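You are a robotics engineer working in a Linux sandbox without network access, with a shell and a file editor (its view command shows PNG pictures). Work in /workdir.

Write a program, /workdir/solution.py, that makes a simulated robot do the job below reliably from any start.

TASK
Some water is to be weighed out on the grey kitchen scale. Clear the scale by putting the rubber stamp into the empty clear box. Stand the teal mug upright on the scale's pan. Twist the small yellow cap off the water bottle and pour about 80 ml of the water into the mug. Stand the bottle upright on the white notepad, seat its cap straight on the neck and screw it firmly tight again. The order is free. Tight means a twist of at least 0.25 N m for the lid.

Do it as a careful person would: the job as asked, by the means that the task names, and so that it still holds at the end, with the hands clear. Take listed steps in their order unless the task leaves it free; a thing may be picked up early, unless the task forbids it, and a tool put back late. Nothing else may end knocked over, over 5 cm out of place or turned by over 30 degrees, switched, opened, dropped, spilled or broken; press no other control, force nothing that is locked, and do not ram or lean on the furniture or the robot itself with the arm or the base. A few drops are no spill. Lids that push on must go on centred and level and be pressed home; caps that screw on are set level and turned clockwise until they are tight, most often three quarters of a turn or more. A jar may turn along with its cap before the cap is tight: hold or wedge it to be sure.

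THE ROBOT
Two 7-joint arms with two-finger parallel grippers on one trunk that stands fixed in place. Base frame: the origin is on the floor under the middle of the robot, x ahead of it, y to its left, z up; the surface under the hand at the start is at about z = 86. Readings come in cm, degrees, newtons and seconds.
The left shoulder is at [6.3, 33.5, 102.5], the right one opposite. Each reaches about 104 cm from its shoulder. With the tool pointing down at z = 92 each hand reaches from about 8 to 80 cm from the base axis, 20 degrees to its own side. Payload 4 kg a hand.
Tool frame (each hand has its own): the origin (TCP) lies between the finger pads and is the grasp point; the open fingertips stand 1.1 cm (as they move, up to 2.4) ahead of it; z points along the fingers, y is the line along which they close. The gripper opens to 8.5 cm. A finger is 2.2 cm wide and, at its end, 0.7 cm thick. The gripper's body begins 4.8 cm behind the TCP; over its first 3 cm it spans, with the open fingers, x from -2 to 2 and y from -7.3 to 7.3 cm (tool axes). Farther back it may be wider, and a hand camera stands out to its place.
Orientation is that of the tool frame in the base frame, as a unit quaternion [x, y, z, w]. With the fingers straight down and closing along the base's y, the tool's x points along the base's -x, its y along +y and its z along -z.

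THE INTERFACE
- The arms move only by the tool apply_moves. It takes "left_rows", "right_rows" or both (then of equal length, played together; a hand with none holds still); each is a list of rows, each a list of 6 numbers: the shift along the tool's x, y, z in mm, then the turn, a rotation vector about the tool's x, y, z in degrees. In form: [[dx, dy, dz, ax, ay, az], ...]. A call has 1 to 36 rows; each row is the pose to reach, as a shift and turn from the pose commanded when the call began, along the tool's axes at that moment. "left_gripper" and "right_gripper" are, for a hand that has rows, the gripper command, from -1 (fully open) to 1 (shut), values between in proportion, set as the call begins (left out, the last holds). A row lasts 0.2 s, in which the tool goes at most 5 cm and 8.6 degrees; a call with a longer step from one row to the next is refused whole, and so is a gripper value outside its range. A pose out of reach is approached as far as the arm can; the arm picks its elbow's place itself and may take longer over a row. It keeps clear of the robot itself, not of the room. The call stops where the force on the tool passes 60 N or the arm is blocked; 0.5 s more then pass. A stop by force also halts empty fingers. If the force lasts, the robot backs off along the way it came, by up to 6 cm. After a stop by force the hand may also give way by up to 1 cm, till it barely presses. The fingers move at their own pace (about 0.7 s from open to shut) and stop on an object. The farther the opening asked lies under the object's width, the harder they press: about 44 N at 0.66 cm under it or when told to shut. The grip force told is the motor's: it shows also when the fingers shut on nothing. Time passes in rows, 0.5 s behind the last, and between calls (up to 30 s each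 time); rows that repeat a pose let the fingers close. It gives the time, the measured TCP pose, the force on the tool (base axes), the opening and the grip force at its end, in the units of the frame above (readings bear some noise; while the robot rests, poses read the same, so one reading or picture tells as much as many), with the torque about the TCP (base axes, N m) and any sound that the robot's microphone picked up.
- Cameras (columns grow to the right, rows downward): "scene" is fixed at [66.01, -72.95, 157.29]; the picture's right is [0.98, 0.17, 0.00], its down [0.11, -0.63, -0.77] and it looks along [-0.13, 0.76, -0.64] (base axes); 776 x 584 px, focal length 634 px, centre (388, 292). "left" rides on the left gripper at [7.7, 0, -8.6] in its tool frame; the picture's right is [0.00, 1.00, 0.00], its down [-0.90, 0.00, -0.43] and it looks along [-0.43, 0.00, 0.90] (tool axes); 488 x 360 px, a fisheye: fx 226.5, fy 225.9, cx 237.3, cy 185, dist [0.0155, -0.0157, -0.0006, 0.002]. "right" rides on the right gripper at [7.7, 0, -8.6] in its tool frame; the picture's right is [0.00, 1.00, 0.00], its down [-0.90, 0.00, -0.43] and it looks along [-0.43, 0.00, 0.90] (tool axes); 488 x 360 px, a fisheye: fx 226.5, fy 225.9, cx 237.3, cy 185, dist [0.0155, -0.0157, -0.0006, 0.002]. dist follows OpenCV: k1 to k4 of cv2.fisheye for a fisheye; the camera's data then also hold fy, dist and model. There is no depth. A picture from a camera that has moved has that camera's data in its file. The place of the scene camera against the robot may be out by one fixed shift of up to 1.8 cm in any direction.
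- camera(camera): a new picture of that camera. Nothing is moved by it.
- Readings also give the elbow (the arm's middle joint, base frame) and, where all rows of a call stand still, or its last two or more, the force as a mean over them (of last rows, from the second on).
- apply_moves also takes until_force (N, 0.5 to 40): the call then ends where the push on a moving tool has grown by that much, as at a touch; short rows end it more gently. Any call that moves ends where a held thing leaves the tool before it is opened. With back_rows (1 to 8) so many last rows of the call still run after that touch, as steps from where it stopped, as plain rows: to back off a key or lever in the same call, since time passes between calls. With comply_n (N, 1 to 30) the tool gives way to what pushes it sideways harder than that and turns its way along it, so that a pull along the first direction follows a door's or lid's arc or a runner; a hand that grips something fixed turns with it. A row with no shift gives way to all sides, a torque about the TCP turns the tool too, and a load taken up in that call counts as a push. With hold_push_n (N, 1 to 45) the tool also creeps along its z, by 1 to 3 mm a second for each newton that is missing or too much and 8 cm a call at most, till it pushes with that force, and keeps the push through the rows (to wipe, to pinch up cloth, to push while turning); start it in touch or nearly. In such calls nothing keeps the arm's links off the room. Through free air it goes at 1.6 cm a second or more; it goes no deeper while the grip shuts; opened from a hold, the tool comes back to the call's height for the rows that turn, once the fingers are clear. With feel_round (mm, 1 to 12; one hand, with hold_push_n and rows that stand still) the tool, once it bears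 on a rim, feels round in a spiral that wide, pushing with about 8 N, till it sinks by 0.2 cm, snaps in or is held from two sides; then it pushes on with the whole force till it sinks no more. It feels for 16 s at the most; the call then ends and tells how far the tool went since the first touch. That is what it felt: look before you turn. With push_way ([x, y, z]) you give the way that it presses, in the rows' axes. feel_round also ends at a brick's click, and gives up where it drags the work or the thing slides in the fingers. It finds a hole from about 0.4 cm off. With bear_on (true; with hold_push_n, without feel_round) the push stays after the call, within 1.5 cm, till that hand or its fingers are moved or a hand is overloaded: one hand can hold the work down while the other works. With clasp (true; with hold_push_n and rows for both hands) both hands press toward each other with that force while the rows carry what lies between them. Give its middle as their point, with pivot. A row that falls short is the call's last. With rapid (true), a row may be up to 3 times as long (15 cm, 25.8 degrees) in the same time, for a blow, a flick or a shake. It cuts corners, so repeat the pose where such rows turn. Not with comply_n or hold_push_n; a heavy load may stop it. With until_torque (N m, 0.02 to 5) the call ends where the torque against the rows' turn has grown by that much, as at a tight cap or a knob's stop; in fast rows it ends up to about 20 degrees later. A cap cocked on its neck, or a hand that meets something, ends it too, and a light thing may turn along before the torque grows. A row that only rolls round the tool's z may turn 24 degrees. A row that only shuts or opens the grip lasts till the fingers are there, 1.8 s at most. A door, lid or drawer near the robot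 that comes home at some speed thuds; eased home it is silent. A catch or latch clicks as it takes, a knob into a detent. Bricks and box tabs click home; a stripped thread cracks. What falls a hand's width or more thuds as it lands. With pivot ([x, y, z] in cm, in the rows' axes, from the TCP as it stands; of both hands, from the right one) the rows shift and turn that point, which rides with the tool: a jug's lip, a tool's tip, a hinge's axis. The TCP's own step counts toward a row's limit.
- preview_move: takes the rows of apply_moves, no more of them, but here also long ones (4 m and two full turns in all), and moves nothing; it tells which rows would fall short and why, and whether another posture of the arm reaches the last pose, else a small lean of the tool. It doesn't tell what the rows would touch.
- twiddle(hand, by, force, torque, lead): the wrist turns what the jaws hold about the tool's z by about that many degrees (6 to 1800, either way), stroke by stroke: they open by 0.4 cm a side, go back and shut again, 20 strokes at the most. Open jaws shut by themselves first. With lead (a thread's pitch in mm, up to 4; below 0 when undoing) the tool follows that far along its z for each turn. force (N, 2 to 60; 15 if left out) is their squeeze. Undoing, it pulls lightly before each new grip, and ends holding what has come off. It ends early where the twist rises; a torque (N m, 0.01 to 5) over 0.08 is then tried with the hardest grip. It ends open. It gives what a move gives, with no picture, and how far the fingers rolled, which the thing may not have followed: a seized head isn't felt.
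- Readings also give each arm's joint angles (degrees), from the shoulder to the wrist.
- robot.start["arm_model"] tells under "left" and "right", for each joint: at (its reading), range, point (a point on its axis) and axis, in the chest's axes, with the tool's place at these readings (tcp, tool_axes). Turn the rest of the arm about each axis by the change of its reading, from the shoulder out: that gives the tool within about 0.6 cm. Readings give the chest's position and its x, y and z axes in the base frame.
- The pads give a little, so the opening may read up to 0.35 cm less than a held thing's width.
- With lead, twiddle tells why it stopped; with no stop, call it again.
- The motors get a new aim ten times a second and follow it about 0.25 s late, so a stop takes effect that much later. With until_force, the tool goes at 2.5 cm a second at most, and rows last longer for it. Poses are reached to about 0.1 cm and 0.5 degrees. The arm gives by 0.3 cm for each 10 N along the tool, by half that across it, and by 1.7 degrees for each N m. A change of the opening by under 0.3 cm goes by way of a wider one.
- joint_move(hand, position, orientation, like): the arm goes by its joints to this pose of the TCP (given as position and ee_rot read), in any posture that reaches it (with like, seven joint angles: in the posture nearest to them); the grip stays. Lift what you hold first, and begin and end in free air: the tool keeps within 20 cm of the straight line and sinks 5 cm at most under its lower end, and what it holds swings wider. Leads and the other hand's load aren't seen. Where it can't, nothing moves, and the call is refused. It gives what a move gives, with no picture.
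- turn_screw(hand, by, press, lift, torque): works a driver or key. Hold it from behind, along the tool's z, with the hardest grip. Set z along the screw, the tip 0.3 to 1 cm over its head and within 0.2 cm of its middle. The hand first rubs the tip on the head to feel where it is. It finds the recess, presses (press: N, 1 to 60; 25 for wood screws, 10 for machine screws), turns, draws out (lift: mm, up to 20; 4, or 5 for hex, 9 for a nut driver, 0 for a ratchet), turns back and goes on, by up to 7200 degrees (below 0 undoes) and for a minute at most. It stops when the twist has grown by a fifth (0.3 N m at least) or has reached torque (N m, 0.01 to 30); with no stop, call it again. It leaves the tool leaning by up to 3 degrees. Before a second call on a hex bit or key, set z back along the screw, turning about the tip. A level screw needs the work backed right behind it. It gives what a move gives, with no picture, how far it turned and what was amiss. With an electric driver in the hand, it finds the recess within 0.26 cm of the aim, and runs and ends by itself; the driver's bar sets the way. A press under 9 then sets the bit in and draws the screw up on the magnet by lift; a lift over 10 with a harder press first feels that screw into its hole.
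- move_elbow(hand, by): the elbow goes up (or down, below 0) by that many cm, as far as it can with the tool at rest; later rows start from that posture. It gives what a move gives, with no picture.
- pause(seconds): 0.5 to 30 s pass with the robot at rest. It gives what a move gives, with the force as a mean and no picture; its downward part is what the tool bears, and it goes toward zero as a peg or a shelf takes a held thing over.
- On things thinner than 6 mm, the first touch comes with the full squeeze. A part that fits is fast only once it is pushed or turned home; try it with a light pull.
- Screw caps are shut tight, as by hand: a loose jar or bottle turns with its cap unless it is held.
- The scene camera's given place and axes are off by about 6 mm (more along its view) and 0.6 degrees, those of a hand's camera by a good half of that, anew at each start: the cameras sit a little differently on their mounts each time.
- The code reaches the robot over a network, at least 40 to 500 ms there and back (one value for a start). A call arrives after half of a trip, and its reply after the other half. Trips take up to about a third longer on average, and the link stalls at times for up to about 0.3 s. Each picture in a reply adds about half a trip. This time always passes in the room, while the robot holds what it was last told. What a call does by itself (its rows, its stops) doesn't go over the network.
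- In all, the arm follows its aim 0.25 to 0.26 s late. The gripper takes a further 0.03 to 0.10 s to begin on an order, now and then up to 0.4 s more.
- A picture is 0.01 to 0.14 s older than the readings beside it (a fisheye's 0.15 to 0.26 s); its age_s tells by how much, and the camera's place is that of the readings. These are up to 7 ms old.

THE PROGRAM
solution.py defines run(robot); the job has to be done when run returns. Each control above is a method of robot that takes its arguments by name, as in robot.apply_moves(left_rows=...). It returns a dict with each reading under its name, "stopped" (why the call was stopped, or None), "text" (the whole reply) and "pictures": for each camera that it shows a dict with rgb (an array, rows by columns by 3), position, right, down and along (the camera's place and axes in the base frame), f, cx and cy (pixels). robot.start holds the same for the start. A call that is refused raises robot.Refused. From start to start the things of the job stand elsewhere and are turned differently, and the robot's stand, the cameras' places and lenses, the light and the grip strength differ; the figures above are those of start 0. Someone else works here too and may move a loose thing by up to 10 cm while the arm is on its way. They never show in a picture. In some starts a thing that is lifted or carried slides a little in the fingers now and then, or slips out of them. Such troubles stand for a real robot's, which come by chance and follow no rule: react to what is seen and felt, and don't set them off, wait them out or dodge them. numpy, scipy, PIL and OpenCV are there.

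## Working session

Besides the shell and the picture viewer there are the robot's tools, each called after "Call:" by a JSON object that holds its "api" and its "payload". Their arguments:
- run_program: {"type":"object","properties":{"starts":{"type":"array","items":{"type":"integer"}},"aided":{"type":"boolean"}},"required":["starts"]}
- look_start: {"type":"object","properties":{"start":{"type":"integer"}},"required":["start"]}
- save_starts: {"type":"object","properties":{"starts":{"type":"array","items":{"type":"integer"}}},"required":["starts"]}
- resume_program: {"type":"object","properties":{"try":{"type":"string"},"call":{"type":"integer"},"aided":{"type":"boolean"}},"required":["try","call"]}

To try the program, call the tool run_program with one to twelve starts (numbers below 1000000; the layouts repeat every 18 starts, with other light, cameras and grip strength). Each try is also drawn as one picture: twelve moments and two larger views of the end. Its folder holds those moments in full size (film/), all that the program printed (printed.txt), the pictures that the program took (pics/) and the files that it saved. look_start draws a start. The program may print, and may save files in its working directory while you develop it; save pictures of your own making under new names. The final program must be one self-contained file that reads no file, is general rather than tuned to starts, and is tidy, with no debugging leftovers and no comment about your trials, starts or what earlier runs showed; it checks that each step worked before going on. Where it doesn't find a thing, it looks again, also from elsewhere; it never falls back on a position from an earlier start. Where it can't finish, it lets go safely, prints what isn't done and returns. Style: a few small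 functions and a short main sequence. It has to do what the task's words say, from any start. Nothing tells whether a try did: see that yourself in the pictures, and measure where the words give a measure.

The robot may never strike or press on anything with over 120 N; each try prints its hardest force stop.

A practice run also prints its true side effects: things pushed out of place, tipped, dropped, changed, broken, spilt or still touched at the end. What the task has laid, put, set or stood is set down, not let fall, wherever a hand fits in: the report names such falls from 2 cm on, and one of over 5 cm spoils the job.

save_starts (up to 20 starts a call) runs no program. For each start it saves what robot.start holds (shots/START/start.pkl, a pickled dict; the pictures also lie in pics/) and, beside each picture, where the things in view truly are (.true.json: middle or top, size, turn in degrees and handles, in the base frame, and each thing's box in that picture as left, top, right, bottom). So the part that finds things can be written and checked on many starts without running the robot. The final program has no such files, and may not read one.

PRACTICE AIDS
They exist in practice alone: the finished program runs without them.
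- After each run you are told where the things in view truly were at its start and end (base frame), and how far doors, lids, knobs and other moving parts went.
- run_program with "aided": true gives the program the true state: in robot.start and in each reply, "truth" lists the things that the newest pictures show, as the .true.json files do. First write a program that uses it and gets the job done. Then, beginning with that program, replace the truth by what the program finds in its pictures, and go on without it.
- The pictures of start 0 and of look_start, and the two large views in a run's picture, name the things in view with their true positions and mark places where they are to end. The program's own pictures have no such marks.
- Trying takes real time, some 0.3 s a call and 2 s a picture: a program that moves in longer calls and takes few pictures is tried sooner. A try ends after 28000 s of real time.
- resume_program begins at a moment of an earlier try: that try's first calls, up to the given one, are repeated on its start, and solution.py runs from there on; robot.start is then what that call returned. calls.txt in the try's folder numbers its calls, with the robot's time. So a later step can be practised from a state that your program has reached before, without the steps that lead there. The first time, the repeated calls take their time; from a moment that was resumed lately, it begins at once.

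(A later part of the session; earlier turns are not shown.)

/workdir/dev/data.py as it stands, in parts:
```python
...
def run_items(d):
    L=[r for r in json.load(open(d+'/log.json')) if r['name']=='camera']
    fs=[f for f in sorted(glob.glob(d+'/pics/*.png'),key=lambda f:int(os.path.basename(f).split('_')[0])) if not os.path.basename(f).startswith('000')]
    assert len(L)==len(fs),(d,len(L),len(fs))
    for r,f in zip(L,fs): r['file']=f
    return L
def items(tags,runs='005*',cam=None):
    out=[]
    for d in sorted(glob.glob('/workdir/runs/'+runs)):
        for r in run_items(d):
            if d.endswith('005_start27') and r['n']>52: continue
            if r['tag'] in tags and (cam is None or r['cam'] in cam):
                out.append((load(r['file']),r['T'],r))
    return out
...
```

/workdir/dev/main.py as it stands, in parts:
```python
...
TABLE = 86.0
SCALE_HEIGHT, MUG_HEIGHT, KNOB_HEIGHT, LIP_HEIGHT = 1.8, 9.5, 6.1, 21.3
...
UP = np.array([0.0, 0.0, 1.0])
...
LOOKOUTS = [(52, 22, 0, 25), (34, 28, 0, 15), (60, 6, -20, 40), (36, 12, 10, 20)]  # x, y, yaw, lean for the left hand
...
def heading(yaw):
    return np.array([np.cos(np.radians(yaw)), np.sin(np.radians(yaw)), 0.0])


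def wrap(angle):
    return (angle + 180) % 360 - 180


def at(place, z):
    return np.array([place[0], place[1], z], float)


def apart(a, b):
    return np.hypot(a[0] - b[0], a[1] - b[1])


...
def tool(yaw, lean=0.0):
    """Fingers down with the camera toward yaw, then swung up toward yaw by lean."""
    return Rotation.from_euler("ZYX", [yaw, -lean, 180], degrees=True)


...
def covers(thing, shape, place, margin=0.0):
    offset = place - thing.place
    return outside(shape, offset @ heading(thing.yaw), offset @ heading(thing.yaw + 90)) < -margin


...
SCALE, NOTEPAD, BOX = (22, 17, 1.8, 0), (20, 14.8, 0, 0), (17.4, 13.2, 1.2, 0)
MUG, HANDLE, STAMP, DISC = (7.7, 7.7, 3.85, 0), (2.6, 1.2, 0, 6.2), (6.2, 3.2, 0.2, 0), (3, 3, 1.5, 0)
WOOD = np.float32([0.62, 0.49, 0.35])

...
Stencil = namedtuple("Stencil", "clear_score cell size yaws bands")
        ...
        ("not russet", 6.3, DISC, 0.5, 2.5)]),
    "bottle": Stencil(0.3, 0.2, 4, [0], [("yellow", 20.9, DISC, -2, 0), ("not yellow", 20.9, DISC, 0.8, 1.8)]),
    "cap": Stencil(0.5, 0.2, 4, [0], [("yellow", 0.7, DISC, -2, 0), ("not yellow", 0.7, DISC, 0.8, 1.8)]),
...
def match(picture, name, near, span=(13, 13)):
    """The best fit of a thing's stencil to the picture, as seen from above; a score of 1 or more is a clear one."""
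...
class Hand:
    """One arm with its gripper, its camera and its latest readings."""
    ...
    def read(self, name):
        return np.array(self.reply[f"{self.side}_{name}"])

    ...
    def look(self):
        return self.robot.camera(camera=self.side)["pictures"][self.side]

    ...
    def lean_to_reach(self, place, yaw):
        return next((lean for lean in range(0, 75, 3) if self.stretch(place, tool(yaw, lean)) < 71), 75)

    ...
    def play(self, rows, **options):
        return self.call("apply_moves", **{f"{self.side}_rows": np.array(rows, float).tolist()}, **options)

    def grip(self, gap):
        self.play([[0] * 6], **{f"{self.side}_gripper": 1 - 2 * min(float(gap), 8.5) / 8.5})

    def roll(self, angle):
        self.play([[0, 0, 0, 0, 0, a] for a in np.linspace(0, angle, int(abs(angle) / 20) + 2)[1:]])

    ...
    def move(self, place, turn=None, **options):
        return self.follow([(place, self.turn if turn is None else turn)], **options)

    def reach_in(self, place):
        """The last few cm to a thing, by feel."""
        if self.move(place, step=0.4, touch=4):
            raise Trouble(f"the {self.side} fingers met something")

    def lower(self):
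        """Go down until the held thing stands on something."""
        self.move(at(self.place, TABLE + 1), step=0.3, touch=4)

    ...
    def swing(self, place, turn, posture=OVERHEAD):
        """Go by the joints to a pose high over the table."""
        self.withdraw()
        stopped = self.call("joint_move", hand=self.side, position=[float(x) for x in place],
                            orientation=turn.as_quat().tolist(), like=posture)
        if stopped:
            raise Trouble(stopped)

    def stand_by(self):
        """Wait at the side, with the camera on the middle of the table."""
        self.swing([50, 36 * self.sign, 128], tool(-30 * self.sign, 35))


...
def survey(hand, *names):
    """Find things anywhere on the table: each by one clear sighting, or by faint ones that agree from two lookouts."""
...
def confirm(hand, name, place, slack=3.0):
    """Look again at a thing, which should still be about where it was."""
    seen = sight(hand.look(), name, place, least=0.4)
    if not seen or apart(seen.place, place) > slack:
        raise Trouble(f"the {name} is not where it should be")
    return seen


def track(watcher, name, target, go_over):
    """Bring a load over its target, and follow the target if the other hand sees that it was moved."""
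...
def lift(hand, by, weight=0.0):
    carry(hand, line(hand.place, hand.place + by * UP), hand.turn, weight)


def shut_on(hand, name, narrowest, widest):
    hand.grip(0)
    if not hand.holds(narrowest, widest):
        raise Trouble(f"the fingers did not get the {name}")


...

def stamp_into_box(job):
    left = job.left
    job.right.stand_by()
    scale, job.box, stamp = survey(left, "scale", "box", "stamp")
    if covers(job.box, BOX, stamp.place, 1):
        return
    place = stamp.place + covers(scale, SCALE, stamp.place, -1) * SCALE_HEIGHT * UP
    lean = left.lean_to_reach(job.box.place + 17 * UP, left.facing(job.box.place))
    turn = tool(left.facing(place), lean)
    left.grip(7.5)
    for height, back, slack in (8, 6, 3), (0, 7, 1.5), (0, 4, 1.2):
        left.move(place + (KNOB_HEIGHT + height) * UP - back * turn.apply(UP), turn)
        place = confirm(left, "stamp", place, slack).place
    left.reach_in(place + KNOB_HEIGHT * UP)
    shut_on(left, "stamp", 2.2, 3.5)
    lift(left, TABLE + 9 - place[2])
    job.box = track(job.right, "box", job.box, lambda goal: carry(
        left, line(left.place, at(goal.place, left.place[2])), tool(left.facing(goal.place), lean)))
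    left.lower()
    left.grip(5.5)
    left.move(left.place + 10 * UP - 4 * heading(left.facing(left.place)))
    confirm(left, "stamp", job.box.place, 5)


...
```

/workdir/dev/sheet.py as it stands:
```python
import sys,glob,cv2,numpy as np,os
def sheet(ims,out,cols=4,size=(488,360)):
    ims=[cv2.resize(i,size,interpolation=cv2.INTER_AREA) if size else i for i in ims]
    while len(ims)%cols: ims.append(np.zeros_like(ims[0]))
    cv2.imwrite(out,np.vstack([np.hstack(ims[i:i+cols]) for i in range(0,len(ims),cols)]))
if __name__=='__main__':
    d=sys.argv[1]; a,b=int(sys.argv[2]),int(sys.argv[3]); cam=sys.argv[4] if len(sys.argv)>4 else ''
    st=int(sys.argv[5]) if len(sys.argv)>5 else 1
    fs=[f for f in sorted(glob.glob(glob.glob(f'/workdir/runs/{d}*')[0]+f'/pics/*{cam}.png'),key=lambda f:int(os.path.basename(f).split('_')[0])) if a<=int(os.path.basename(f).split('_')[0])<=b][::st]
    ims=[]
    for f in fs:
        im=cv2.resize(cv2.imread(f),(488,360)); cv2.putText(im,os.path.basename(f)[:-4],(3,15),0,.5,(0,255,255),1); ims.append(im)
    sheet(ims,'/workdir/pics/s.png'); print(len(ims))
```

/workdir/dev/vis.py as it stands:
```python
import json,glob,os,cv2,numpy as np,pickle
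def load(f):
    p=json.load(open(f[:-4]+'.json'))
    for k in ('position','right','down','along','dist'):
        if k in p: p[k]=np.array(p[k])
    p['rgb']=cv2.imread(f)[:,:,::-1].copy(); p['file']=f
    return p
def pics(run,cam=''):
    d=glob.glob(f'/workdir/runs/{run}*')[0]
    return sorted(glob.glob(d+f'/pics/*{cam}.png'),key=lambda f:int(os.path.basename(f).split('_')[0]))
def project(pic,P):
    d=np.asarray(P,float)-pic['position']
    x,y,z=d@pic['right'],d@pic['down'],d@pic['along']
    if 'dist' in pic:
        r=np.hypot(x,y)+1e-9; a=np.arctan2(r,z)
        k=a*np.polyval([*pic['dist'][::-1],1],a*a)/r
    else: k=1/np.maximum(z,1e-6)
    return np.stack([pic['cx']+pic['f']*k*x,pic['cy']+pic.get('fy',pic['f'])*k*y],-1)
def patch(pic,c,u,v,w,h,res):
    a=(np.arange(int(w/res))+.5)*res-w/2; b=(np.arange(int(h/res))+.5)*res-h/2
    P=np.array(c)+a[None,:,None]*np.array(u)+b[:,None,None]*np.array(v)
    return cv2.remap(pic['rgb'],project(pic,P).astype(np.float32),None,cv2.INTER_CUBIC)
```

Call:
{"api": "run_program", "payload": {"starts": [301,302,304,309,316], "aided": true}}

```text
start 301: the program crashed; ended at 37 s after 17 calls; force stops 0; side effects: none; picture: runs/020_start301/film.png
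truly, at the start (base frame, cm): rubber stamp middle [61.9, -1.2, 91.7], turned -105.0 degrees; plastic box middle [73.6, -26.6, 89.3], turned -60.0 degrees; mug middle [43.1, 40.5, 90.7], turned -127.0 degrees; kitchen scale pan top [55.8, 1.0, 87.8], turned -90.0 degrees; water bottle middle [44.7, -34.5, 96.6], turned -154.0 degrees; notepad middle [46.9, -18.8, 86.4], turned 105.0 degrees; lid middle [44.7, -34.5, 107.0], turned -154.0 degrees; kitchen scale tare button middle [45.4, -4.5, 87.9], slid to -0.0 (shut 0.0, open 0.2); kitchen scale middle [54.0, 1.0, 86.9], turned -90.0 degrees
truly, at the end (base frame, cm): rubber stamp middle [65.1, -3.7, 88.6], turned 57.0 degrees; plastic box middle [73.6, -26.6, 89.3], turned -60.0 degrees; mug middle [43.1, 40.5, 90.7], turned -127.0 degrees; kitchen scale pan top [55.8, 1.0, 87.8], turned -90.0 degrees; water bottle middle [44.7, -34.5, 96.6], turned -154.0 degrees; notepad middle [46.9, -18.8, 86.4], turned 105.0 degrees; kitchen scale middle [54.0, 1.0, 86.9], turned -90.0 degrees; kitchen scale tare button middle [45.4, -4.5, 87.9], slid to -0.0 (shut 0.0, open 0.2); lid middle [44.7, -34.5, 107.0], turned -154.0 degrees
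truly, parts that move: kitchen scale tare button slides from 0 (shut) to 2 (open) mm: -0 at the start, -0 to -0 on the way, -0 at the end; print key slides from 0 (shut) to 2 (open) mm: -0 at the start, -0 to -0 on the way, -0 at the end
Traceback (most recent call last):
  File "solution.py", line 844, in run
    try: _run(_Spy(robot))
         ~~~~^^^^^^^^^^^^^
  File "solution.py", line 875, in _run
    spot = _stage(job)
  File "solution.py", line 869, in _stage
    left.withdraw()
    ~~~~~~~~~~~~~^^
  File "solution.py", line 373, in withdraw
    self.move(above, tool(yaw, max(-pitch, self.lean_to_reach(above, yaw))))
    ~~~~~~~~~^^^^^^^^^^^^^^^^^^^^^^^^^^^^^^^^^^^^^^^^^^^^^^^^^^^^^^^^^^^^^^^
  File "solution.py", line 350, in move
    return self.follow([(place, self.turn if turn is None else turn)], **options)
           ~~~~~~~~~~~^^^^^^^^^^^^^^^^^^^^^^^^^^^^^^^^^^^^^^^^^^^^^^^^^^^^^^^^^^^
  File "solution.py", line 346, in follow
    raise Trouble(f"the {self.side} hand fell short")
<run_path>.Trouble: the left hand fell short

start 302: the program crashed; ended at 43 s after 17 calls; force stops 0; side effects: none; picture: runs/020_start302/film.png
truly, at the start (base frame, cm): rubber stamp middle [49.2, -1.6, 91.7], turned -60.0 degrees; plastic box middle [71.3, -21.6, 89.3], turned 18.0 degrees; mug middle [71.7, 33.6, 90.7], turned -35.0 degrees; kitchen scale pan top [55.8, 1.0, 87.8], turned -90.0 degrees; water bottle middle [44.6, -37.3, 96.6], turned 178.0 degrees; notepad middle [38.5, -20.8, 86.4], turned -74.0 degrees; lid middle [44.6, -37.3, 107.0], turned 178.0 degrees; kitchen scale tare button middle [45.4, -4.5, 87.9], slid to -0.0 (shut 0.0, open 0.2); kitchen scale middle [54.0, 1.0, 86.9], turned -90.0 degrees
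truly, at the end (base frame, cm): rubber stamp middle [56.0, -8.3, 88.6], turned -25.0 degrees; plastic box middle [71.3, -21.6, 89.3], turned 18.0 degrees; mug middle [71.7, 33.6, 90.7], turned -35.0 degrees; kitchen scale pan top [55.8, 1.0, 87.8], turned -90.0 degrees; water bottle middle [44.6, -37.3, 96.6], turned 178.0 degrees; notepad middle [38.5, -20.8, 86.4], turned -74.0 degrees; lid middle [44.6, -37.3, 107.0], turned 178.0 degrees; kitchen scale middle [54.0, 1.0, 86.9], turned -90.0 degrees; kitchen scale tare button middle [45.4, -4.5, 87.9], slid to -0.0 (shut 0.0, open 0.2)
truly, parts that move: kitchen scale tare button slides from 0 (shut) to 2 (open) mm: -0 at the start, -0 to -0 on the way, -0 at the end
Traceback (most recent call last):
  File "solution.py", line 844, in run
    try: _run(_Spy(robot))
         ~~~~^^^^^^^^^^^^^
  File "solution.py", line 875, in _run
    spot = _stage(job)
  File "solution.py", line 869, in _stage
    left.withdraw()
    ~~~~~~~~~~~~~^^
  File "solution.py", line 373, in withdraw
    self.move(above, tool(yaw, max(-pitch, self.lean_to_reach(above, yaw))))
    ~~~~~~~~~^^^^^^^^^^^^^^^^^^^^^^^^^^^^^^^^^^^^^^^^^^^^^^^^^^^^^^^^^^^^^^^
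  File "solution.py", line 350, in move
    return self.follow([(place, self.turn if turn is None else turn)], **options)
           ~~~~~~~~~~~^^^^^^^^^^^^^^^^^^^^^^^^^^^^^^^^^^^^^^^^^^^^^^^^^^^^^^^^^^^
  File "solution.py", line 346, in follow
    raise Trouble(f"the {self.side} hand fell short")
<run_path>.Trouble: the left hand fell short

start 304: the program crashed; ended at 38 s after 17 calls; force stops 0; side effects: none; picture: runs/020_start304/film.png
truly, at the start (base frame, cm): rubber stamp middle [59.6, 6.7, 91.7], turned 62.0 degrees; plastic box middle [88.5, -5.3, 89.3], turned -138.0 degrees; mug middle [38.4, 45.4, 90.7], turned -3.0 degrees; kitchen scale pan top [55.8, 6.0, 87.8], turned -90.0 degrees; water bottle middle [72.0, -18.3, 96.6], turned 77.0 degrees; notepad middle [47.3, -19.8, 86.4], turned 44.0 degrees; kitchen scale tare button middle [45.4, 0.5, 87.9], slid to -0.0 (shut 0.0, open 0.2); lid middle [72.0, -18.3, 107.0], turned 77.0 degrees; kitchen scale middle [54.0, 6.0, 86.9], turned -90.0 degrees
truly, at the end (base frame, cm): rubber stamp middle [68.3, 1.4, 87.6], turned -134.0 degrees; plastic box middle [88.5, -5.3, 89.3], turned -138.0 degrees; mug middle [38.4, 45.4, 90.7], turned -3.0 degrees; kitchen scale pan top [55.8, 6.0, 87.8], turned -90.0 degrees; water bottle middle [72.0, -18.3, 96.6], turned 77.0 degrees; notepad middle [47.3, -19.8, 86.4], turned 44.0 degrees; kitchen scale middle [54.0, 6.0, 86.9], turned -90.0 degrees; kitchen scale tare button middle [45.4, 0.5, 87.9], slid to -0.0 (shut 0.0, open 0.2); lid middle [72.0, -18.3, 107.0], turned 77.0 degrees; print key middle [88.2, 37.2, 94.6], slid to -0.0 (shut 0.0, open 0.2)
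truly, parts that move: kitchen scale tare button slides from 0 (shut) to 2 (open) mm: -0 at the start, -0 to -0 on the way, -0 at the end; print key slides from 0 (shut) to 2 (open) mm: -0 at the start, -0 to -0 on the way, -0 at the end
Traceback (most recent call last):
  File "solution.py", line 844, in run
    try: _run(_Spy(robot))
         ~~~~^^^^^^^^^^^^^
  File "solution.py", line 875, in _run
    spot = _stage(job)
  File "solution.py", line 869, in _stage
    left.withdraw()
    ~~~~~~~~~~~~~^^
  File "solution.py", line 373, in withdraw
    self.move(above, tool(yaw, max(-pitch, self.lean_to_reach(above, yaw))))
    ~~~~~~~~~^^^^^^^^^^^^^^^^^^^^^^^^^^^^^^^^^^^^^^^^^^^^^^^^^^^^^^^^^^^^^^^
  File "solution.py", line 350, in move
    return self.follow([(place, self.turn if turn is None else turn)], **options)
           ~~~~~~~~~~~^^^^^^^^^^^^^^^^^^^^^^^^^^^^^^^^^^^^^^^^^^^^^^^^^^^^^^^^^^^
  File "solution.py", line 346, in follow
    raise Trouble(f"the {self.side} hand fell short")
<run_path>.Trouble: the left hand fell short

start 309: the program crashed; ended at 44 s after 17 calls; force stops 0; side effects: none; picture: runs/020_start309/film.png
truly, at the start (base frame, cm): rubber stamp middle [67.8, 3.4, 91.7], turned 122.0 degrees; plastic box middle [94.4, 0.9, 89.3], turned -70.0 degrees; mug middle [48.7, 45.4, 90.7], turned -116.0 degrees; kitchen scale pan top [60.8, 6.0, 87.8], turned -90.0 degrees; water bottle middle [54.5, -38.8, 96.6], turned -128.0 degrees; notepad middle [67.8, -17.6, 86.4], turned 85.0 degrees; lid middle [54.5, -38.8, 107.0], turned -128.0 degrees; kitchen scale tare button middle [50.4, 0.5, 87.9], slid to -0.0 (shut 0.0, open 0.2); kitchen scale middle [59.0, 6.0, 86.9], turned -90.0 degrees
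truly, at the end (base frame, cm): rubber stamp middle [69.4, 3.6, 89.3], turned 13.0 degrees; plastic box middle [94.4, 0.9, 89.3], turned -70.0 degrees; mug middle [48.7, 45.4, 90.7], turned -116.0 degrees; kitchen scale pan top [60.8, 6.0, 87.8], turned -90.0 degrees; water bottle middle [54.5, -38.8, 96.6], turned -128.0 degrees; notepad middle [67.8, -17.6, 86.4], turned 85.0 degrees; kitchen scale middle [59.0, 6.0, 86.9], turned -90.0 degrees; lid middle [54.5, -38.8, 107.0], turned -128.0 degrees; kitchen scale tare button middle [50.4, 0.5, 87.9], slid to -0.0 (shut 0.0, open 0.2)
truly, parts that move: kitchen scale tare button slides from 0 (shut) to 2 (open) mm: -0 at the start, -0 to -0 on the way, -0 at the end; print key slides from 0 (shut) to 2 (open) mm: -0 at the start, -0 to -0 on the way, -0 at the end
Traceback (most recent call last):
  File "solution.py", line 844, in run
    try: _run(_Spy(robot))
         ~~~~^^^^^^^^^^^^^
  File "solution.py", line 875, in _run
    spot = _stage(job)
  File "solution.py", line 869, in _stage
    left.withdraw()
    ~~~~~~~~~~~~~^^
  File "solution.py", line 373, in withdraw
    self.move(above, tool(yaw, max(-pitch, self.lean_to_reach(above, yaw))))
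    ~~~~~~~~~^^^^^^^^^^^^^^^^^^^^^^^^^^^^^^^^^^^^^^^^^^^^^^^^^^^^^^^^^^^^^^^
  File "solution.py", line 350, in move
    return self.follow([(place, self.turn if turn is None else turn)], **options)
           ~~~~~~~~~~~^^^^^^^^^^^^^^^^^^^^^^^^^^^^^^^^^^^^^^^^^^^^^^^^^^^^^^^^^^^
  File "solution.py", line 346, in follow
    raise Trouble(f"the {self.side} hand fell short")
<run_path>.Trouble: the left hand fell short

start 316: the program crashed; ended at 42 s after 17 calls; force stops 0; side effects: none; picture: runs/020_start316/film.png
truly, at the start (base frame, cm): rubber stamp middle [59.3, 10.0, 91.7], turned -5.0 degrees; plastic box middle [91.3, -0.7, 89.3], turned -156.0 degrees; mug middle [67.1, 30.4, 90.7], turned -12.0 degrees; kitchen scale pan top [65.8, 6.0, 87.8], turned -90.0 degrees; water bottle middle [85.0, -23.5, 96.6], turned 95.0 degrees; notepad middle [45.9, -34.0, 86.4], turned -12.0 degrees; kitchen scale tare button middle [55.4, 0.5, 87.9], slid to -0.0 (shut 0.0, open 0.2)
truly, at the end (base frame, cm): rubber stamp middle [61.5, 7.9, 90.0], turned -81.0 degrees; plastic box middle [91.3, -0.7, 89.3], turned -156.0 degrees; mug middle [67.1, 30.4, 90.7], turned -12.0 degrees; kitchen scale pan top [65.8, 6.0, 87.8], turned -90.0 degrees; water bottle middle [85.0, -23.5, 96.6], turned 95.0 degrees; notepad middle [45.9, -34.0, 86.4], turned -12.0 degrees; kitchen scale middle [64.0, 6.0, 86.9], turned -90.0 degrees; kitchen scale tare button middle [55.4, 0.5, 87.9], slid to -0.0 (shut 0.0, open 0.2); lid middle [85.0, -23.5, 107.0], turned 95.0 degrees
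truly, parts that move: kitchen scale tare button slides from 0 (shut) to 2 (open) mm: -0 at the start, -0 to -0 on the way, -0 at the end
Traceback (most recent call last):
  File "solution.py", line 844, in run
    try: _run(_Spy(robot))
         ~~~~^^^^^^^^^^^^^
  File "solution.py", line 875, in _run
    spot = _stage(job)
  File "solution.py", line 869, in _stage
    left.withdraw()
    ~~~~~~~~~~~~~^^
  File "solution.py", line 373, in withdraw
    self.move(above, tool(yaw, max(-pitch, self.lean_to_reach(above, yaw))))
    ~~~~~~~~~^^^^^^^^^^^^^^^^^^^^^^^^^^^^^^^^^^^^^^^^^^^^^^^^^^^^^^^^^^^^^^^
  File "solution.py", line 350, in move
    return self.follow([(place, self.turn if turn is None else turn)], **options)
           ~~~~~~~~~~~^^^^^^^^^^^^^^^^^^^^^^^^^^^^^^^^^^^^^^^^^^^^^^^^^^^^^^^^^^^
  File "solution.py", line 346, in follow
    raise Trouble(f"the {self.side} hand fell short")
<run_path>.Trouble: the left hand fell short
```

```bash
cd /workdir && tail -4 runs/020_start301/calls.txt && python3 - <<'E'
s=open('dev/main.py').read()
s=s.replace('''    "bottle": Stencil(''','''    "fallen stamp": Stencil(0.3, 0.2, 7, range(0, 360, 10), [
        ("russet", 2.5, SPINE, -2, 0), ("russet", 2, KNOB, -2, 0), ("not russet", 2, KNOB, 0.3, 1.3),
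        ("not russet", 2.5, WAIST, -1, 0)]),
    "bottle": Stencil(''')
s=s.replace('''WOOD = np''','''SPINE, KNOB, WAIST = (7, 1.2, 0, 0), (3, 3, 1.5, 2.3), (0.8, 4, 0, -0.6)
WOOD = np''')
a=s.index("def stamp_into_box(job):"); b=s.index("    job.box = track(job.right")
s=s[:a]+'''def pinch_stamp(hand, place, turn):
    """Take the stamp by its knob."""
    for back, slack in (7, 3), (4, 1.5):
        place = confirm(hand, "stamp", place, slack).place
        hand.move(place + KNOB_HEIGHT * UP - back * turn.apply(UP), turn)
    hand.reach_in(confirm(hand, "stamp", place, 1.2).place + KNOB_HEIGHT * UP)
    shut_on(hand, "stamp", 2.2, 3.5)


def pinch_fallen_stamp(hand, stamp):
    """Take a stamp that lies on its side by its waist."""
    facing = hand.facing(stamp.place)
    yaw = facing + np.clip(wrap(2 * (stamp.yaw - facing)) / 2, -60, 60)
    turn = tool(yaw, max(25, hand.lean_to_reach(stamp.place + 10 * UP, yaw)))
    hand.move(stamp.place + 9 * UP - 1.5 * heading(yaw), turn)
    hand.move(confirm(hand, "fallen stamp", stamp.place).place + 7 * UP - 1.5 * turn.apply(UP))
    hand.lower()
    hand.move(hand.place + 1.2 * UP)
    shut_on(hand, "stamp", 1, 6.6)


def stamp_into_box(job):
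    left = job.left
    job.right.stand_by()
    scale, job.box, stamp = survey(left, "scale", "box", "stamp")
    if covers(job.box, BOX, stamp.place, 1):
        return
    place = stamp.place + covers(scale, SCALE, stamp.place, -1) * SCALE_HEIGHT * UP
    lean = left.lean_to_reach(job.box.place + 17 * UP, left.facing(job.box.place))
    turn = tool(left.facing(place), lean)
    left.grip(7.5)
    left.move(place + (KNOB_HEIGHT + 8) * UP - 6 * turn.apply(UP), turn)
    picture = left.look()
    upright, fallen = match(picture, "stamp", place), match(picture, "fallen stamp", place)
    if upright.score > fallen.score:
        pinch_stamp(left, place, turn)
    else:
        pinch_fallen_stamp(left, fallen)
    lift(left, TABLE + 9 + KNOB_HEIGHT - left.place[2])
'''+s[b:]
open('dev/main.py','w').write(s)
E
cat > dev/t_look.py <<'E'
def _run(robot):
    job = SimpleNamespace(left=Hand(robot, "left"), right=Hand(robot, "right"))
    left = job.left
    left.play([[0, 0, -20 * k, 0, 0, 0] for k in range(1, 5)])
    left.move(left.place + [-5, 0, 12])
    v = left.turn.inv().apply(UP)
    a = np.degrees(np.arctan2(v[1], v[0])); j = left.read("joint angles")[6]
    left.roll(min([a - 360, a, a + 360], key=lambda x: abs(j + x)))
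    for x, y, yaw, lean in LOOKOUTS + [(66, -4, -30, 52)]:
        try: left.swing([x, y, TABLE + 42], tool(yaw, lean))
        except Trouble as t: print(t)
        r = robot.camera(camera="left")
        t = [t for t in r["truth"] if "stamp" in t["name"]]
        if t: truth = t[0]
    print(truth)
    place = at(truth["centre"], TABLE)
    left.grip(7.5)
    for lean, height, back in (50, 8, 6), (35, 8, 6), (25, 4, 0):
        turn = tool(left.facing(place), lean)
        left.move(place + (KNOB_HEIGHT + height) * UP - back * turn.apply(UP), turn)
        left.look()
E
cat dev/main.py dev/shim.py dev/t_look.py > solution.py
```

```text
14 32.1 s apply_moves
15 33.3 s apply_moves
16 34.7 s apply_moves
17 37.2 s apply_moves
```

Call:
{"api": "resume_program", "payload": {"try": "020_start301", "call": 15, "aided": true}}

```text
start 301: the program ran to its end; ended at 67 s after 22 calls; force stops 0; side effects: none; picture: runs/021_start301/film.png
truly, at the start (base frame, cm): rubber stamp middle [61.9, -1.2, 91.7], turned -105.0 degrees; plastic box middle [73.6, -26.6, 89.3], turned -60.0 degrees; mug middle [43.1, 40.5, 90.7], turned -127.0 degrees; kitchen scale pan top [55.8, 1.0, 87.8], turned -90.0 degrees; water bottle middle [44.7, -34.5, 96.6], turned -154.0 degrees; notepad middle [46.9, -18.8, 86.4], turned 105.0 degrees; lid middle [44.7, -34.5, 107.0], turned -154.0 degrees; kitchen scale tare button middle [45.4, -4.5, 87.9], slid to -0.0 (shut 0.0, open 0.2); kitchen scale middle [54.0, 1.0, 86.9], turned -90.0 degrees
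truly, at the end (base frame, cm): rubber stamp middle [65.1, -3.7, 88.6], turned 57.0 degrees; plastic box middle [73.6, -26.6, 89.3], turned -60.0 degrees; mug middle [43.1, 40.5, 90.7], turned -127.0 degrees; kitchen scale pan top [55.8, 1.0, 87.8], turned -90.0 degrees; water bottle middle [44.7, -34.5, 96.6], turned -154.0 degrees; notepad middle [46.9, -18.8, 86.4], turned 105.0 degrees; kitchen scale middle [54.0, 1.0, 86.9], turned -90.0 degrees; lid middle [44.7, -34.5, 107.0], turned -154.0 degrees; kitchen scale tare button middle [45.4, -4.5, 87.9], slid to -0.0 (shut 0.0, open 0.2); print key middle [88.2, 32.2, 94.6], slid to -0.0 (shut 0.0, open 0.2)
truly, parts that move: kitchen scale tare button slides from 0 (shut) to 2 (open) mm: -0 at the start, -0 to -0 on the way, -0 at the end; print key slides from 0 (shut) to 2 (open) mm: -0 at the start, -0 to -0 on the way, -0 at the end
{'name': 'rubber stamp', 'centre': [65.1, -3.7, 88.6], 'size': [6.2, 3.2, 7.8], 'yaw': 57.0, 'tilt': 71, 'foot_top_z': [85.8, 91.4], 'handles': [[63.4, -2.6, 89.3]]}
```

Call:
{"api": "resume_program", "payload": {"try": "020_start302", "call": 15, "aided": true}}

```text
start 302: the program ran to its end; ended at 69 s after 22 calls; force stops 0; side effects: none; picture: runs/022_start302/film.png
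truly, at the start (base frame, cm): rubber stamp middle [49.2, -1.6, 91.7], turned -60.0 degrees; plastic box middle [71.3, -21.6, 89.3], turned 18.0 degrees; mug middle [71.7, 33.6, 90.7], turned -35.0 degrees; kitchen scale pan top [55.8, 1.0, 87.8], turned -90.0 degrees; water bottle middle [44.6, -37.3, 96.6], turned 178.0 degrees; notepad middle [38.5, -20.8, 86.4], turned -74.0 degrees; lid middle [44.6, -37.3, 107.0], turned 178.0 degrees; kitchen scale tare button middle [45.4, -4.5, 87.9], slid to -0.0 (shut 0.0, open 0.2); kitchen scale middle [54.0, 1.0, 86.9], turned -90.0 degrees
truly, at the end (base frame, cm): rubber stamp middle [56.0, -8.3, 88.6], turned -25.0 degrees; plastic box middle [71.3, -21.6, 89.3], turned 18.0 degrees; mug middle [71.7, 33.6, 90.7], turned -35.0 degrees; kitchen scale pan top [55.8, 1.0, 87.8], turned -90.0 degrees; water bottle middle [44.6, -37.3, 96.6], turned 178.0 degrees; notepad middle [38.5, -20.8, 86.4], turned -74.0 degrees; kitchen scale middle [54.0, 1.0, 86.9], turned -90.0 degrees; kitchen scale tare button middle [45.4, -4.5, 87.9], slid to -0.0 (shut 0.0, open 0.2); lid middle [44.6, -37.3, 107.0], turned 178.0 degrees
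truly, parts that move: kitchen scale tare button slides from 0 (shut) to 2 (open) mm: -0 at the start, -0 to -0 on the way, -0 at the end
{'name': 'rubber stamp', 'centre': [56.0, -8.3, 88.6], 'size': [6.2, 3.2, 7.8], 'yaw': -25.0, 'tilt': 71, 'foot_top_z': [85.8, 91.4], 'handles': [[56.9, -6.4, 89.3]]}
```

Call:
{"api": "resume_program", "payload": {"try": "020_start304", "call": 15, "aided": true}}

```text
start 304: the program ran to its end; ended at 62 s after 22 calls; force stops 0; side effects: none; picture: runs/023_start304/film.png
truly, at the start (base frame, cm): rubber stamp middle [59.6, 6.7, 91.7], turned 62.0 degrees; plastic box middle [88.5, -5.3, 89.3], turned -138.0 degrees; mug middle [38.4, 45.4, 90.7], turned -3.0 degrees; kitchen scale pan top [55.8, 6.0, 87.8], turned -90.0 degrees; water bottle middle [72.0, -18.3, 96.6], turned 77.0 degrees; notepad middle [47.3, -19.8, 86.4], turned 44.0 degrees; kitchen scale tare button middle [45.4, 0.5, 87.9], slid to -0.0 (shut 0.0, open 0.2); lid middle [72.0, -18.3, 107.0], turned 77.0 degrees; kitchen scale middle [54.0, 6.0, 86.9], turned -90.0 degrees
truly, at the end (base frame, cm): rubber stamp middle [68.3, 1.4, 87.6], turned -134.0 degrees; plastic box middle [88.5, -5.3, 89.3], turned -138.0 degrees; mug middle [38.4, 45.4, 90.7], turned -3.0 degrees; kitchen scale pan top [55.8, 6.0, 87.8], turned -90.0 degrees; water bottle middle [72.0, -18.3, 96.6], turned 77.0 degrees; notepad middle [47.3, -19.8, 86.4], turned 44.0 degrees; kitchen scale middle [54.0, 6.0, 86.9], turned -90.0 degrees; lid middle [72.0, -18.3, 107.0], turned 77.0 degrees; print key middle [88.2, 37.2, 94.6], slid to -0.0 (shut 0.0, open 0.2); spray trigger middle [102.0, -26.3, 106.0], turned to -0.0 degrees (shut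 0.0, open 17.0)
truly, parts that move: kitchen scale tare button slides from 0 (shut) to 2 (open) mm: -0 at the start, -0 to -0 on the way, -0 at the end; print key slides from 0 (shut) to 2 (open) mm: -0 at the start, -0 to -0 on the way, -0 at the end; label printer switch turns from -10 (shut) to 10 (open) degrees: -10 at the start, -10 to -10 on the way, -10 at the end; spray trigger turns from 0 (shut) to 17 (open) degrees: -0 at the start, -0 to -0 on the way, -0 at the end
{'name': 'rubber stamp', 'centre': [68.3, 1.4, 87.6], 'size': [6.2, 3.2, 7.8], 'yaw': -134.0, 'tilt': 89, 'foot_top_z': [85.9, 89.2], 'handles': [[66.7, 2.9, 87.6]]}
```

Call:
{"api": "resume_program", "payload": {"try": "020_start309", "call": 15, "aided": true}}

```text
start 309: the program ran to its end; ended at 76 s after 22 calls; force stops 0; side effects: none; picture: runs/024_start309/film.png
truly, at the start (base frame, cm): rubber stamp middle [67.8, 3.4, 91.7], turned 122.0 degrees; plastic box middle [94.4, 0.9, 89.3], turned -70.0 degrees; mug middle [48.7, 45.4, 90.7], turned -116.0 degrees; kitchen scale pan top [60.8, 6.0, 87.8], turned -90.0 degrees; water bottle middle [54.5, -38.8, 96.6], turned -128.0 degrees; notepad middle [67.8, -17.6, 86.4], turned 85.0 degrees; lid middle [54.5, -38.8, 107.0], turned -128.0 degrees; kitchen scale tare button middle [50.4, 0.5, 87.9], slid to -0.0 (shut 0.0, open 0.2); kitchen scale middle [59.0, 6.0, 86.9], turned -90.0 degrees
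truly, at the end (base frame, cm): rubber stamp middle [69.4, 3.6, 89.3], turned 13.0 degrees; plastic box middle [94.4, 0.9, 89.3], turned -70.0 degrees; mug middle [48.7, 45.4, 90.7], turned -116.0 degrees; kitchen scale pan top [60.8, 6.0, 87.8], turned -90.0 degrees; water bottle middle [54.5, -38.8, 96.6], turned -128.0 degrees; notepad middle [67.8, -17.6, 86.4], turned 85.0 degrees; kitchen scale middle [59.0, 6.0, 86.9], turned -90.0 degrees; kitchen scale tare button middle [50.4, 0.5, 87.9], slid to -0.0 (shut 0.0, open 0.2); lid middle [54.5, -38.8, 107.0], turned -128.0 degrees; print key middle [93.2, 37.2, 94.6], slid to -0.0 (shut 0.0, open 0.2)
truly, parts that move: kitchen scale tare button slides from 0 (shut) to 2 (open) mm: -0 at the start, -0 to -0 on the way, -0 at the end; print key slides from 0 (shut) to 2 (open) mm: -0 at the start, -0 to -0 on the way, -0 at the end
{'name': 'rubber stamp', 'centre': [69.4, 3.6, 89.3], 'size': [6.2, 3.2, 7.8], 'yaw': 13.0, 'tilt': 87, 'foot_top_z': [86.0, 92.6], 'handles': [[67.3, 3.2, 89.4]]}
```

Call:
{"api": "resume_program", "payload": {"try": "020_start316", "call": 15, "aided": true}}

```text
start 316: the program ran to its end; ended at 71 s after 22 calls; force stops 0; side effects: none; picture: runs/025_start316/film.png
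truly, at the start (base frame, cm): rubber stamp middle [59.3, 10.0, 91.7], turned -5.0 degrees; plastic box middle [91.3, -0.7, 89.3], turned -156.0 degrees; mug middle [67.1, 30.4, 90.7], turned -12.0 degrees; kitchen scale pan top [65.8, 6.0, 87.8], turned -90.0 degrees; water bottle middle [85.0, -23.5, 96.6], turned 95.0 degrees; notepad middle [45.9, -34.0, 86.4], turned -12.0 degrees; kitchen scale tare button middle [55.4, 0.5, 87.9], slid to -0.0 (shut 0.0, open 0.2)
truly, at the end (base frame, cm): rubber stamp middle [61.5, 7.9, 90.0], turned -81.0 degrees; plastic box middle [91.3, -0.7, 89.3], turned -156.0 degrees; mug middle [67.1, 30.4, 90.7], turned -12.0 degrees; kitchen scale pan top [65.8, 6.0, 87.8], turned -90.0 degrees; water bottle middle [85.0, -23.5, 96.6], turned 95.0 degrees; notepad middle [45.9, -34.0, 86.4], turned -12.0 degrees; kitchen scale middle [64.0, 6.0, 86.9], turned -90.0 degrees; kitchen scale tare button middle [55.4, 0.5, 87.9], slid to -0.0 (shut 0.0, open 0.2); lid middle [85.0, -23.5, 107.0], turned 95.0 degrees
truly, parts that move: kitchen scale tare button slides from 0 (shut) to 2 (open) mm: -0 at the start, -0 to -0 on the way, -0 at the end
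{'name': 'rubber stamp', 'centre': [61.5, 7.9, 90.0], 'size': [6.2, 3.2, 7.8], 'yaw': -81.0, 'tilt': 108, 'foot_top_z': [85.9, 94.2], 'handles': [[61.2, 9.9, 89.4]]}
```

```bash
cd /workdir/dev && cat tune.py | head -40; grep -n "def load" -A8 vis.py; cat > fs.py <<'E'
import sys,glob,json,cv2,numpy as np
from multiprocessing import Pool
from data import run_items
from vis import load
import main as M
from main import *
cv2.setNumThreads(1)
np.set_printoptions(precision=1,suppress=True)
F={'021':((65.1,-3.7),(63.4,-2.6),1),'022':((56,-8.3),(56.9,-6.4),1),'023':((68.3,1.4),(66.7,2.9),0),'024':((69.4,3.6),(67.3,3.2),1),'025':((61.5,7.9),(61.2,9.9),1)}
def fallen_items():
    out=[]
    for k,(c,h,up) in F.items():
        for i,r in enumerate(run_items(glob.glob(f'/workdir/runs/{k}_*')[0])):
            out.append((k,i,r['file'],at(c,86+1.8*up*(i>4)),np.degrees(np.arctan2(h[1]-c[1],h[0]-c[0]))))
    for i,r in enumerate([r for r in run_items('/workdir/runs/018_start320') if r['n'] in (20,22,24,27,29,31)]):
        out.append(('320',i if i<3 else i+2,r['file'],at((62.6,-12.3),86),-10))
    for i,r in enumerate(run_items('/workdir/runs/018_start320')[-4:]):
        out.append(('320b',i,r['file'],at((62.5,-8.9),86),0))
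    for i,r in enumerate(run_items('/workdir/runs/019_start303')[-4:]):
        out.append(('303',i,r['file'],at((69.9,3.3),86),180))
    return out
def one(a):
    k,i,f,c,yaw=a; p=load(f); s=''
    for n in 'stamp','fallen stamp':
        m=match(p,n,at((62,0),86),(44,58)) if i<5 else match(p,n,c)
        s+=' | %.2f d%.1f a%4d'%(m.score,apart(m.place,c),wrap(m.yaw-yaw))
    return f'{k} {i}'+s
def up(a):
    f,near=a; p=load(f); return match(p,'stamp',near).score,match(p,'fallen stamp',near).score,f
def upright_items():
    U=[]
    for d in sorted(glob.glob('/workdir/runs/01[3458]_*')):
        L=json.load(open(d+'/log.json')); it={r['n']:r['file'] for r in run_items(d)}
        prev=None
        for e in L:
            if e['name']=='match' and e['what']=='stamp':
                if e['where'].endswith('confirm') and prev and prev.endswith('survey') and not(d.endswith('320') and e['n']>10): U.append((it[e['n']],np.array(e['near'])))
                prev=e['where']
    for r in run_items('/workdir/runs/019_start302')[-2:]: U.append((r['file'],at((60,-15.3),86)))
    return U
if __name__=='__main__':
    P=Pool()
    print(*P.map(one,[a for a in fallen_items() if a[1]>4 or 's' in sys.argv]),sep='\n')
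    R=P.map(up,upright_items()); R.sort(key=lambda r:r[0]/r[1]); print(len(R)); print(*R[:6],sep='\n')
E
time python3 fs.py s; python3 - <<'E'
from fs import *
from sheet import sheet
sheet([cv2.imread(a[2]) for a in fallen_items() if a[1] in(0,4,6) and a[0]<'03'][:15],'/workdir/pics/s.png',3+1)
E
```

```text
from data import *
import main as M
from main import *
np.set_printoptions(precision=2,suppress=True,linewidth=200)
LAY=[T for p,T,r in starts(ss=list(range(18)))]
def maps(pic,st,near,span):
    m=cues(pic); cell=st.cell
    grid=lambda reach: np.meshgrid(*[cell*np.arange(-(r//cell),r//cell+1) for r in reach],indexing='ij')
    x,y=grid(np.add(span,st.size)); u,v=grid([st.size]*2)
    views=[sample(pic,m[c],near+np.dstack([x,y,0*x+z])) for c,z,*_ in st.bands]; best=0
    for yaw in st.yaws:
        c,s,_=heading(yaw); sc=1
        for view,(_,_,shape,lo,hi) in zip(views,st.bands):
            e=outside(shape,c*u+s*v,c*v-s*u); b=np.float32(ramp(e-lo,-cell/2,cell/2)*ramp(hi-e,-cell/2,cell/2))
            sc=sc*cv2.matchTemplate(view,b/b.sum(),cv2.TM_CCORR)
        best=np.maximum(best,sc)
    i,j=np.indices(best.shape); return best,(i-best.shape[0]//2)*cell+near[0],(j-best.shape[1]//2)*cell+near[1]
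def new(where,cam,runs='009*'):
    out=[]
    for d in sorted(glob.glob('/workdir/runs/'+runs)):
        r=[r for r in run_items(d) if r['where']==where and r['kw']['camera']==cam]
        if r: out.append((load(r[0]['file']),LAY[int(d.split('start')[1])%18],r[0]))
    return out
def tf(label,st,name,I,near=None,ex=6):
    a=[];b=[];e=[]
    for p,T,r in I:
        t=np.array(T[name]['centre'])
        m,x,y=maps(p,st,at(t,86) if near else at((62,0),86),(near,near) if near else (44,58))
        d=np.hypot(x-t[0],y-t[1]); k=(m*(d<3.5)).argmax(); a.append(m.flat[k]); e.append(d.flat[k]); b.append(m[d>ex].max())
    print(label,np.array(a),'\n   false',np.array(b),'err',np.median(e).round(2),max(e).round(2))
def logged(runs,what,where=''):
    out=[]
    for d in sorted(sum([glob.glob('/workdir/runs/'+r+'*') for r in runs.split()],[])):
        C=run_items(d)
        for r in json.load(open(d+'/log.json')):
            if r['name'] in('match','fit') and r.get('what','fit')==what and where in r['where']:
                r['file']=[c for c in C if c['n']<=r['n']][-1]['file']; r['id']=f"{d.split('start')[1]}:{r['n']}"; r['T']=LAY[int(d.split('start')[1])%18]; out.append(r)
    return out
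def bandvals(p,st,place,yaw=0):
    m=M.cues(p); u,v=np.meshgrid(*[st.cell*np.arange(-(st.size//st.cell),st.size//st.cell+1)]*2,indexing='ij'); c,s,_=heading(yaw); o=[]
2:def load(f):
3-    p=json.load(open(f[:-4]+'.json'))
4-    for k in ('position','right','down','along','dist'):
5-        if k in p: p[k]=np.array(p[k])
6-    p['rgb']=cv2.imread(f)[:,:,::-1].copy(); p['file']=f
7-    return p
8-def pics(run,cam=''):
9-    d=glob.glob(f'/workdir/runs/{run}*')[0]
10-    return sorted(glob.glob(d+f'/pics/*{cam}.png'),key=lambda f:int(os.path.basename(f).split('_')[0]))
021 0 | 1.08 d1.1 a-147 | 1.58 d45.7 a-167
021 1 | 0.69 d1.4 a-147 | 1.04 d3.4 a 162
021 2 | 1.02 d1.1 a  22 | 1.46 d46.9 a-167
021 3 | 1.01 d0.9 a  22 | 1.15 d3.3 a-177
021 4 | 1.07 d0.6 a  12 | 1.41 d47.4 a-167
021 5 | 1.12 d0.8 a  12 | 1.13 d3.7 a 172
021 6 | 1.07 d0.7 a  12 | 1.10 d1.0 a -27
021 7 | 1.04 d0.3 a  12 | 1.31 d0.6 a  -7
022 0 | 1.00 d0.2 a  15 | 1.36 d50.8 a -84
022 1 | 0.48 d1.1 a -34 | 1.11 d2.7 a -84
022 2 | 0.51 d32.9 a  75 | 1.29 d51.2 a -74
022 3 | 0.67 d0.6 a -34 | 1.14 d50.5 a -84
022 4 | 0.80 d0.9 a   5 | 1.28 d2.6 a  95
022 5 | 0.85 d1.3 a  -4 | 1.13 d2.6 a  85
022 6 | 0.95 d1.0 a   5 | 1.25 d2.8 a  85
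022 7 | 0.88 d0.8 a  15 | 1.36 d2.8 a  85
023 0 | 0.82 d1.3 a -16 | 1.26 d43.6 a-156
023 1 | 0.74 d0.8 a  13 | 0.86 d1.4 a-166
023 2 | 1.04 d2.4 a  -6 | 1.26 d44.3 a-146
023 3 | 0.82 d0.6 a -16 | 1.12 d1.1 a -26
023 4 | 1.04 d1.8 a  13 | 1.47 d44.1 a-146
023 5 | 0.91 d2.7 a   3 | 1.17 d4.0 a 133
023 6 | 0.99 d2.1 a -16 | 1.25 d0.0 a   3
023 7 | 0.93 d0.7 a  13 | 1.40 d0.0 a   3
024 0 | 0.93 d3.2 a -60 | 1.11 d1.2 a-170
024 1 | 0.75 d3.0 a -50 | 1.11 d1.0 a 179
024 2 | 1.18 d2.8 a 169 | 1.24 d0.7 a   0
024 3 | 0.91 d1.6 a-170 | 1.21 d1.5 a-170
024 4 | 1.31 d2.2 a-170 | 1.35 d1.0 a 179
024 5 | 1.10 d1.8 a 169 | 1.61 d0.2 a   9
024 6 | 1.07 d1.8 a 179 | 1.55 d0.6 a 179
024 7 | 0.85 d0.4 a-170 | 1.67 d0.6 a   0
025 0 | 0.97 d2.6 a  11 | 1.64 d1.6 a   1
025 1 | 0.70 d3.2 a  11 | 1.46 d3.1 a-168
025 2 | 0.92 d1.1 a   1 | 1.41 d1.4 a   1
025 3 | 0.62 d2.0 a  71 | 1.59 d1.7 a   1
025 4 | 0.64 d43.0 a -18 | 0.93 d52.7 a-108
025 5 | 0.73 d1.8 a  21 | 1.60 d1.0 a   1
025 6 | 0.78 d1.0 a  11 | 1.56 d1.1 a   1
025 7 | 0.78 d0.8 a  -8 | 1.27 d0.7 a  -8
320 0 | 0.42 d2.6 a 110 | 1.10 d2.2 a -60
320 1 | 0.45 d2.6 a 140 | 1.38 d1.4 a -20
320 2 | 1.04 d1.3 a 110 | 1.37 d45.2 a -10
320 5 | 1.16 d0.2 a-180 | 1.16 d1.3 a  10
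320 6 | 1.13 d0.3 a-180 | 1.16 d1.2 a -60
320 7 | 1.05 d0.6 a 170 | 1.13 d1.4 a  10
320b 0 | 0.44 d2.7 a 100 | 1.26 d45.5 a -20
320b 1 | 0.29 d1.9 a 170 | 0.82 d0.8 a -10
320b 2 | 0.82 d2.1 a 110 | 1.21 d0.3 a   0
320b 3 | 0.45 d1.3 a 160 | 1.12 d0.7 a -10
303 0 | 0.68 d2.7 a -20 | 1.19 d1.2 a  50
303 1 | 0.79 d1.1 a-130 | 1.10 d2.3 a 150
303 2 | 0.91 d3.1 a -20 | 1.16 d1.5 a  50
303 3 | 0.97 d1.3 a -20 | 1.06 d2.5 a 160
52
(np.float32(1.4591248), np.float32(1.4404235), '/workdir/runs/015_start308/pics/008_left.png')
(np.float32(1.2557536), np.float32(1.1416954), '/workdir/runs/015_start300/pics/008_left.png')
(np.float32(1.504535), np.float32(1.3375545), '/workdir/runs/014_start128/pics/013_left.png')
(np.float32(1.8580298), np.float32(1.6384872), '/workdir/runs/014_start143/pics/008_left.png')
(np.float32(1.5520729), np.float32(1.3467814), '/workdir/runs/014_start119/pics/008_left.png')
(np.float32(1.575235), np.float32(1.3623087), '/workdir/runs/013_start119/pics/008_left.png')
real	0m17.065s
user	0m28.910s
sys	0m2.363s
```

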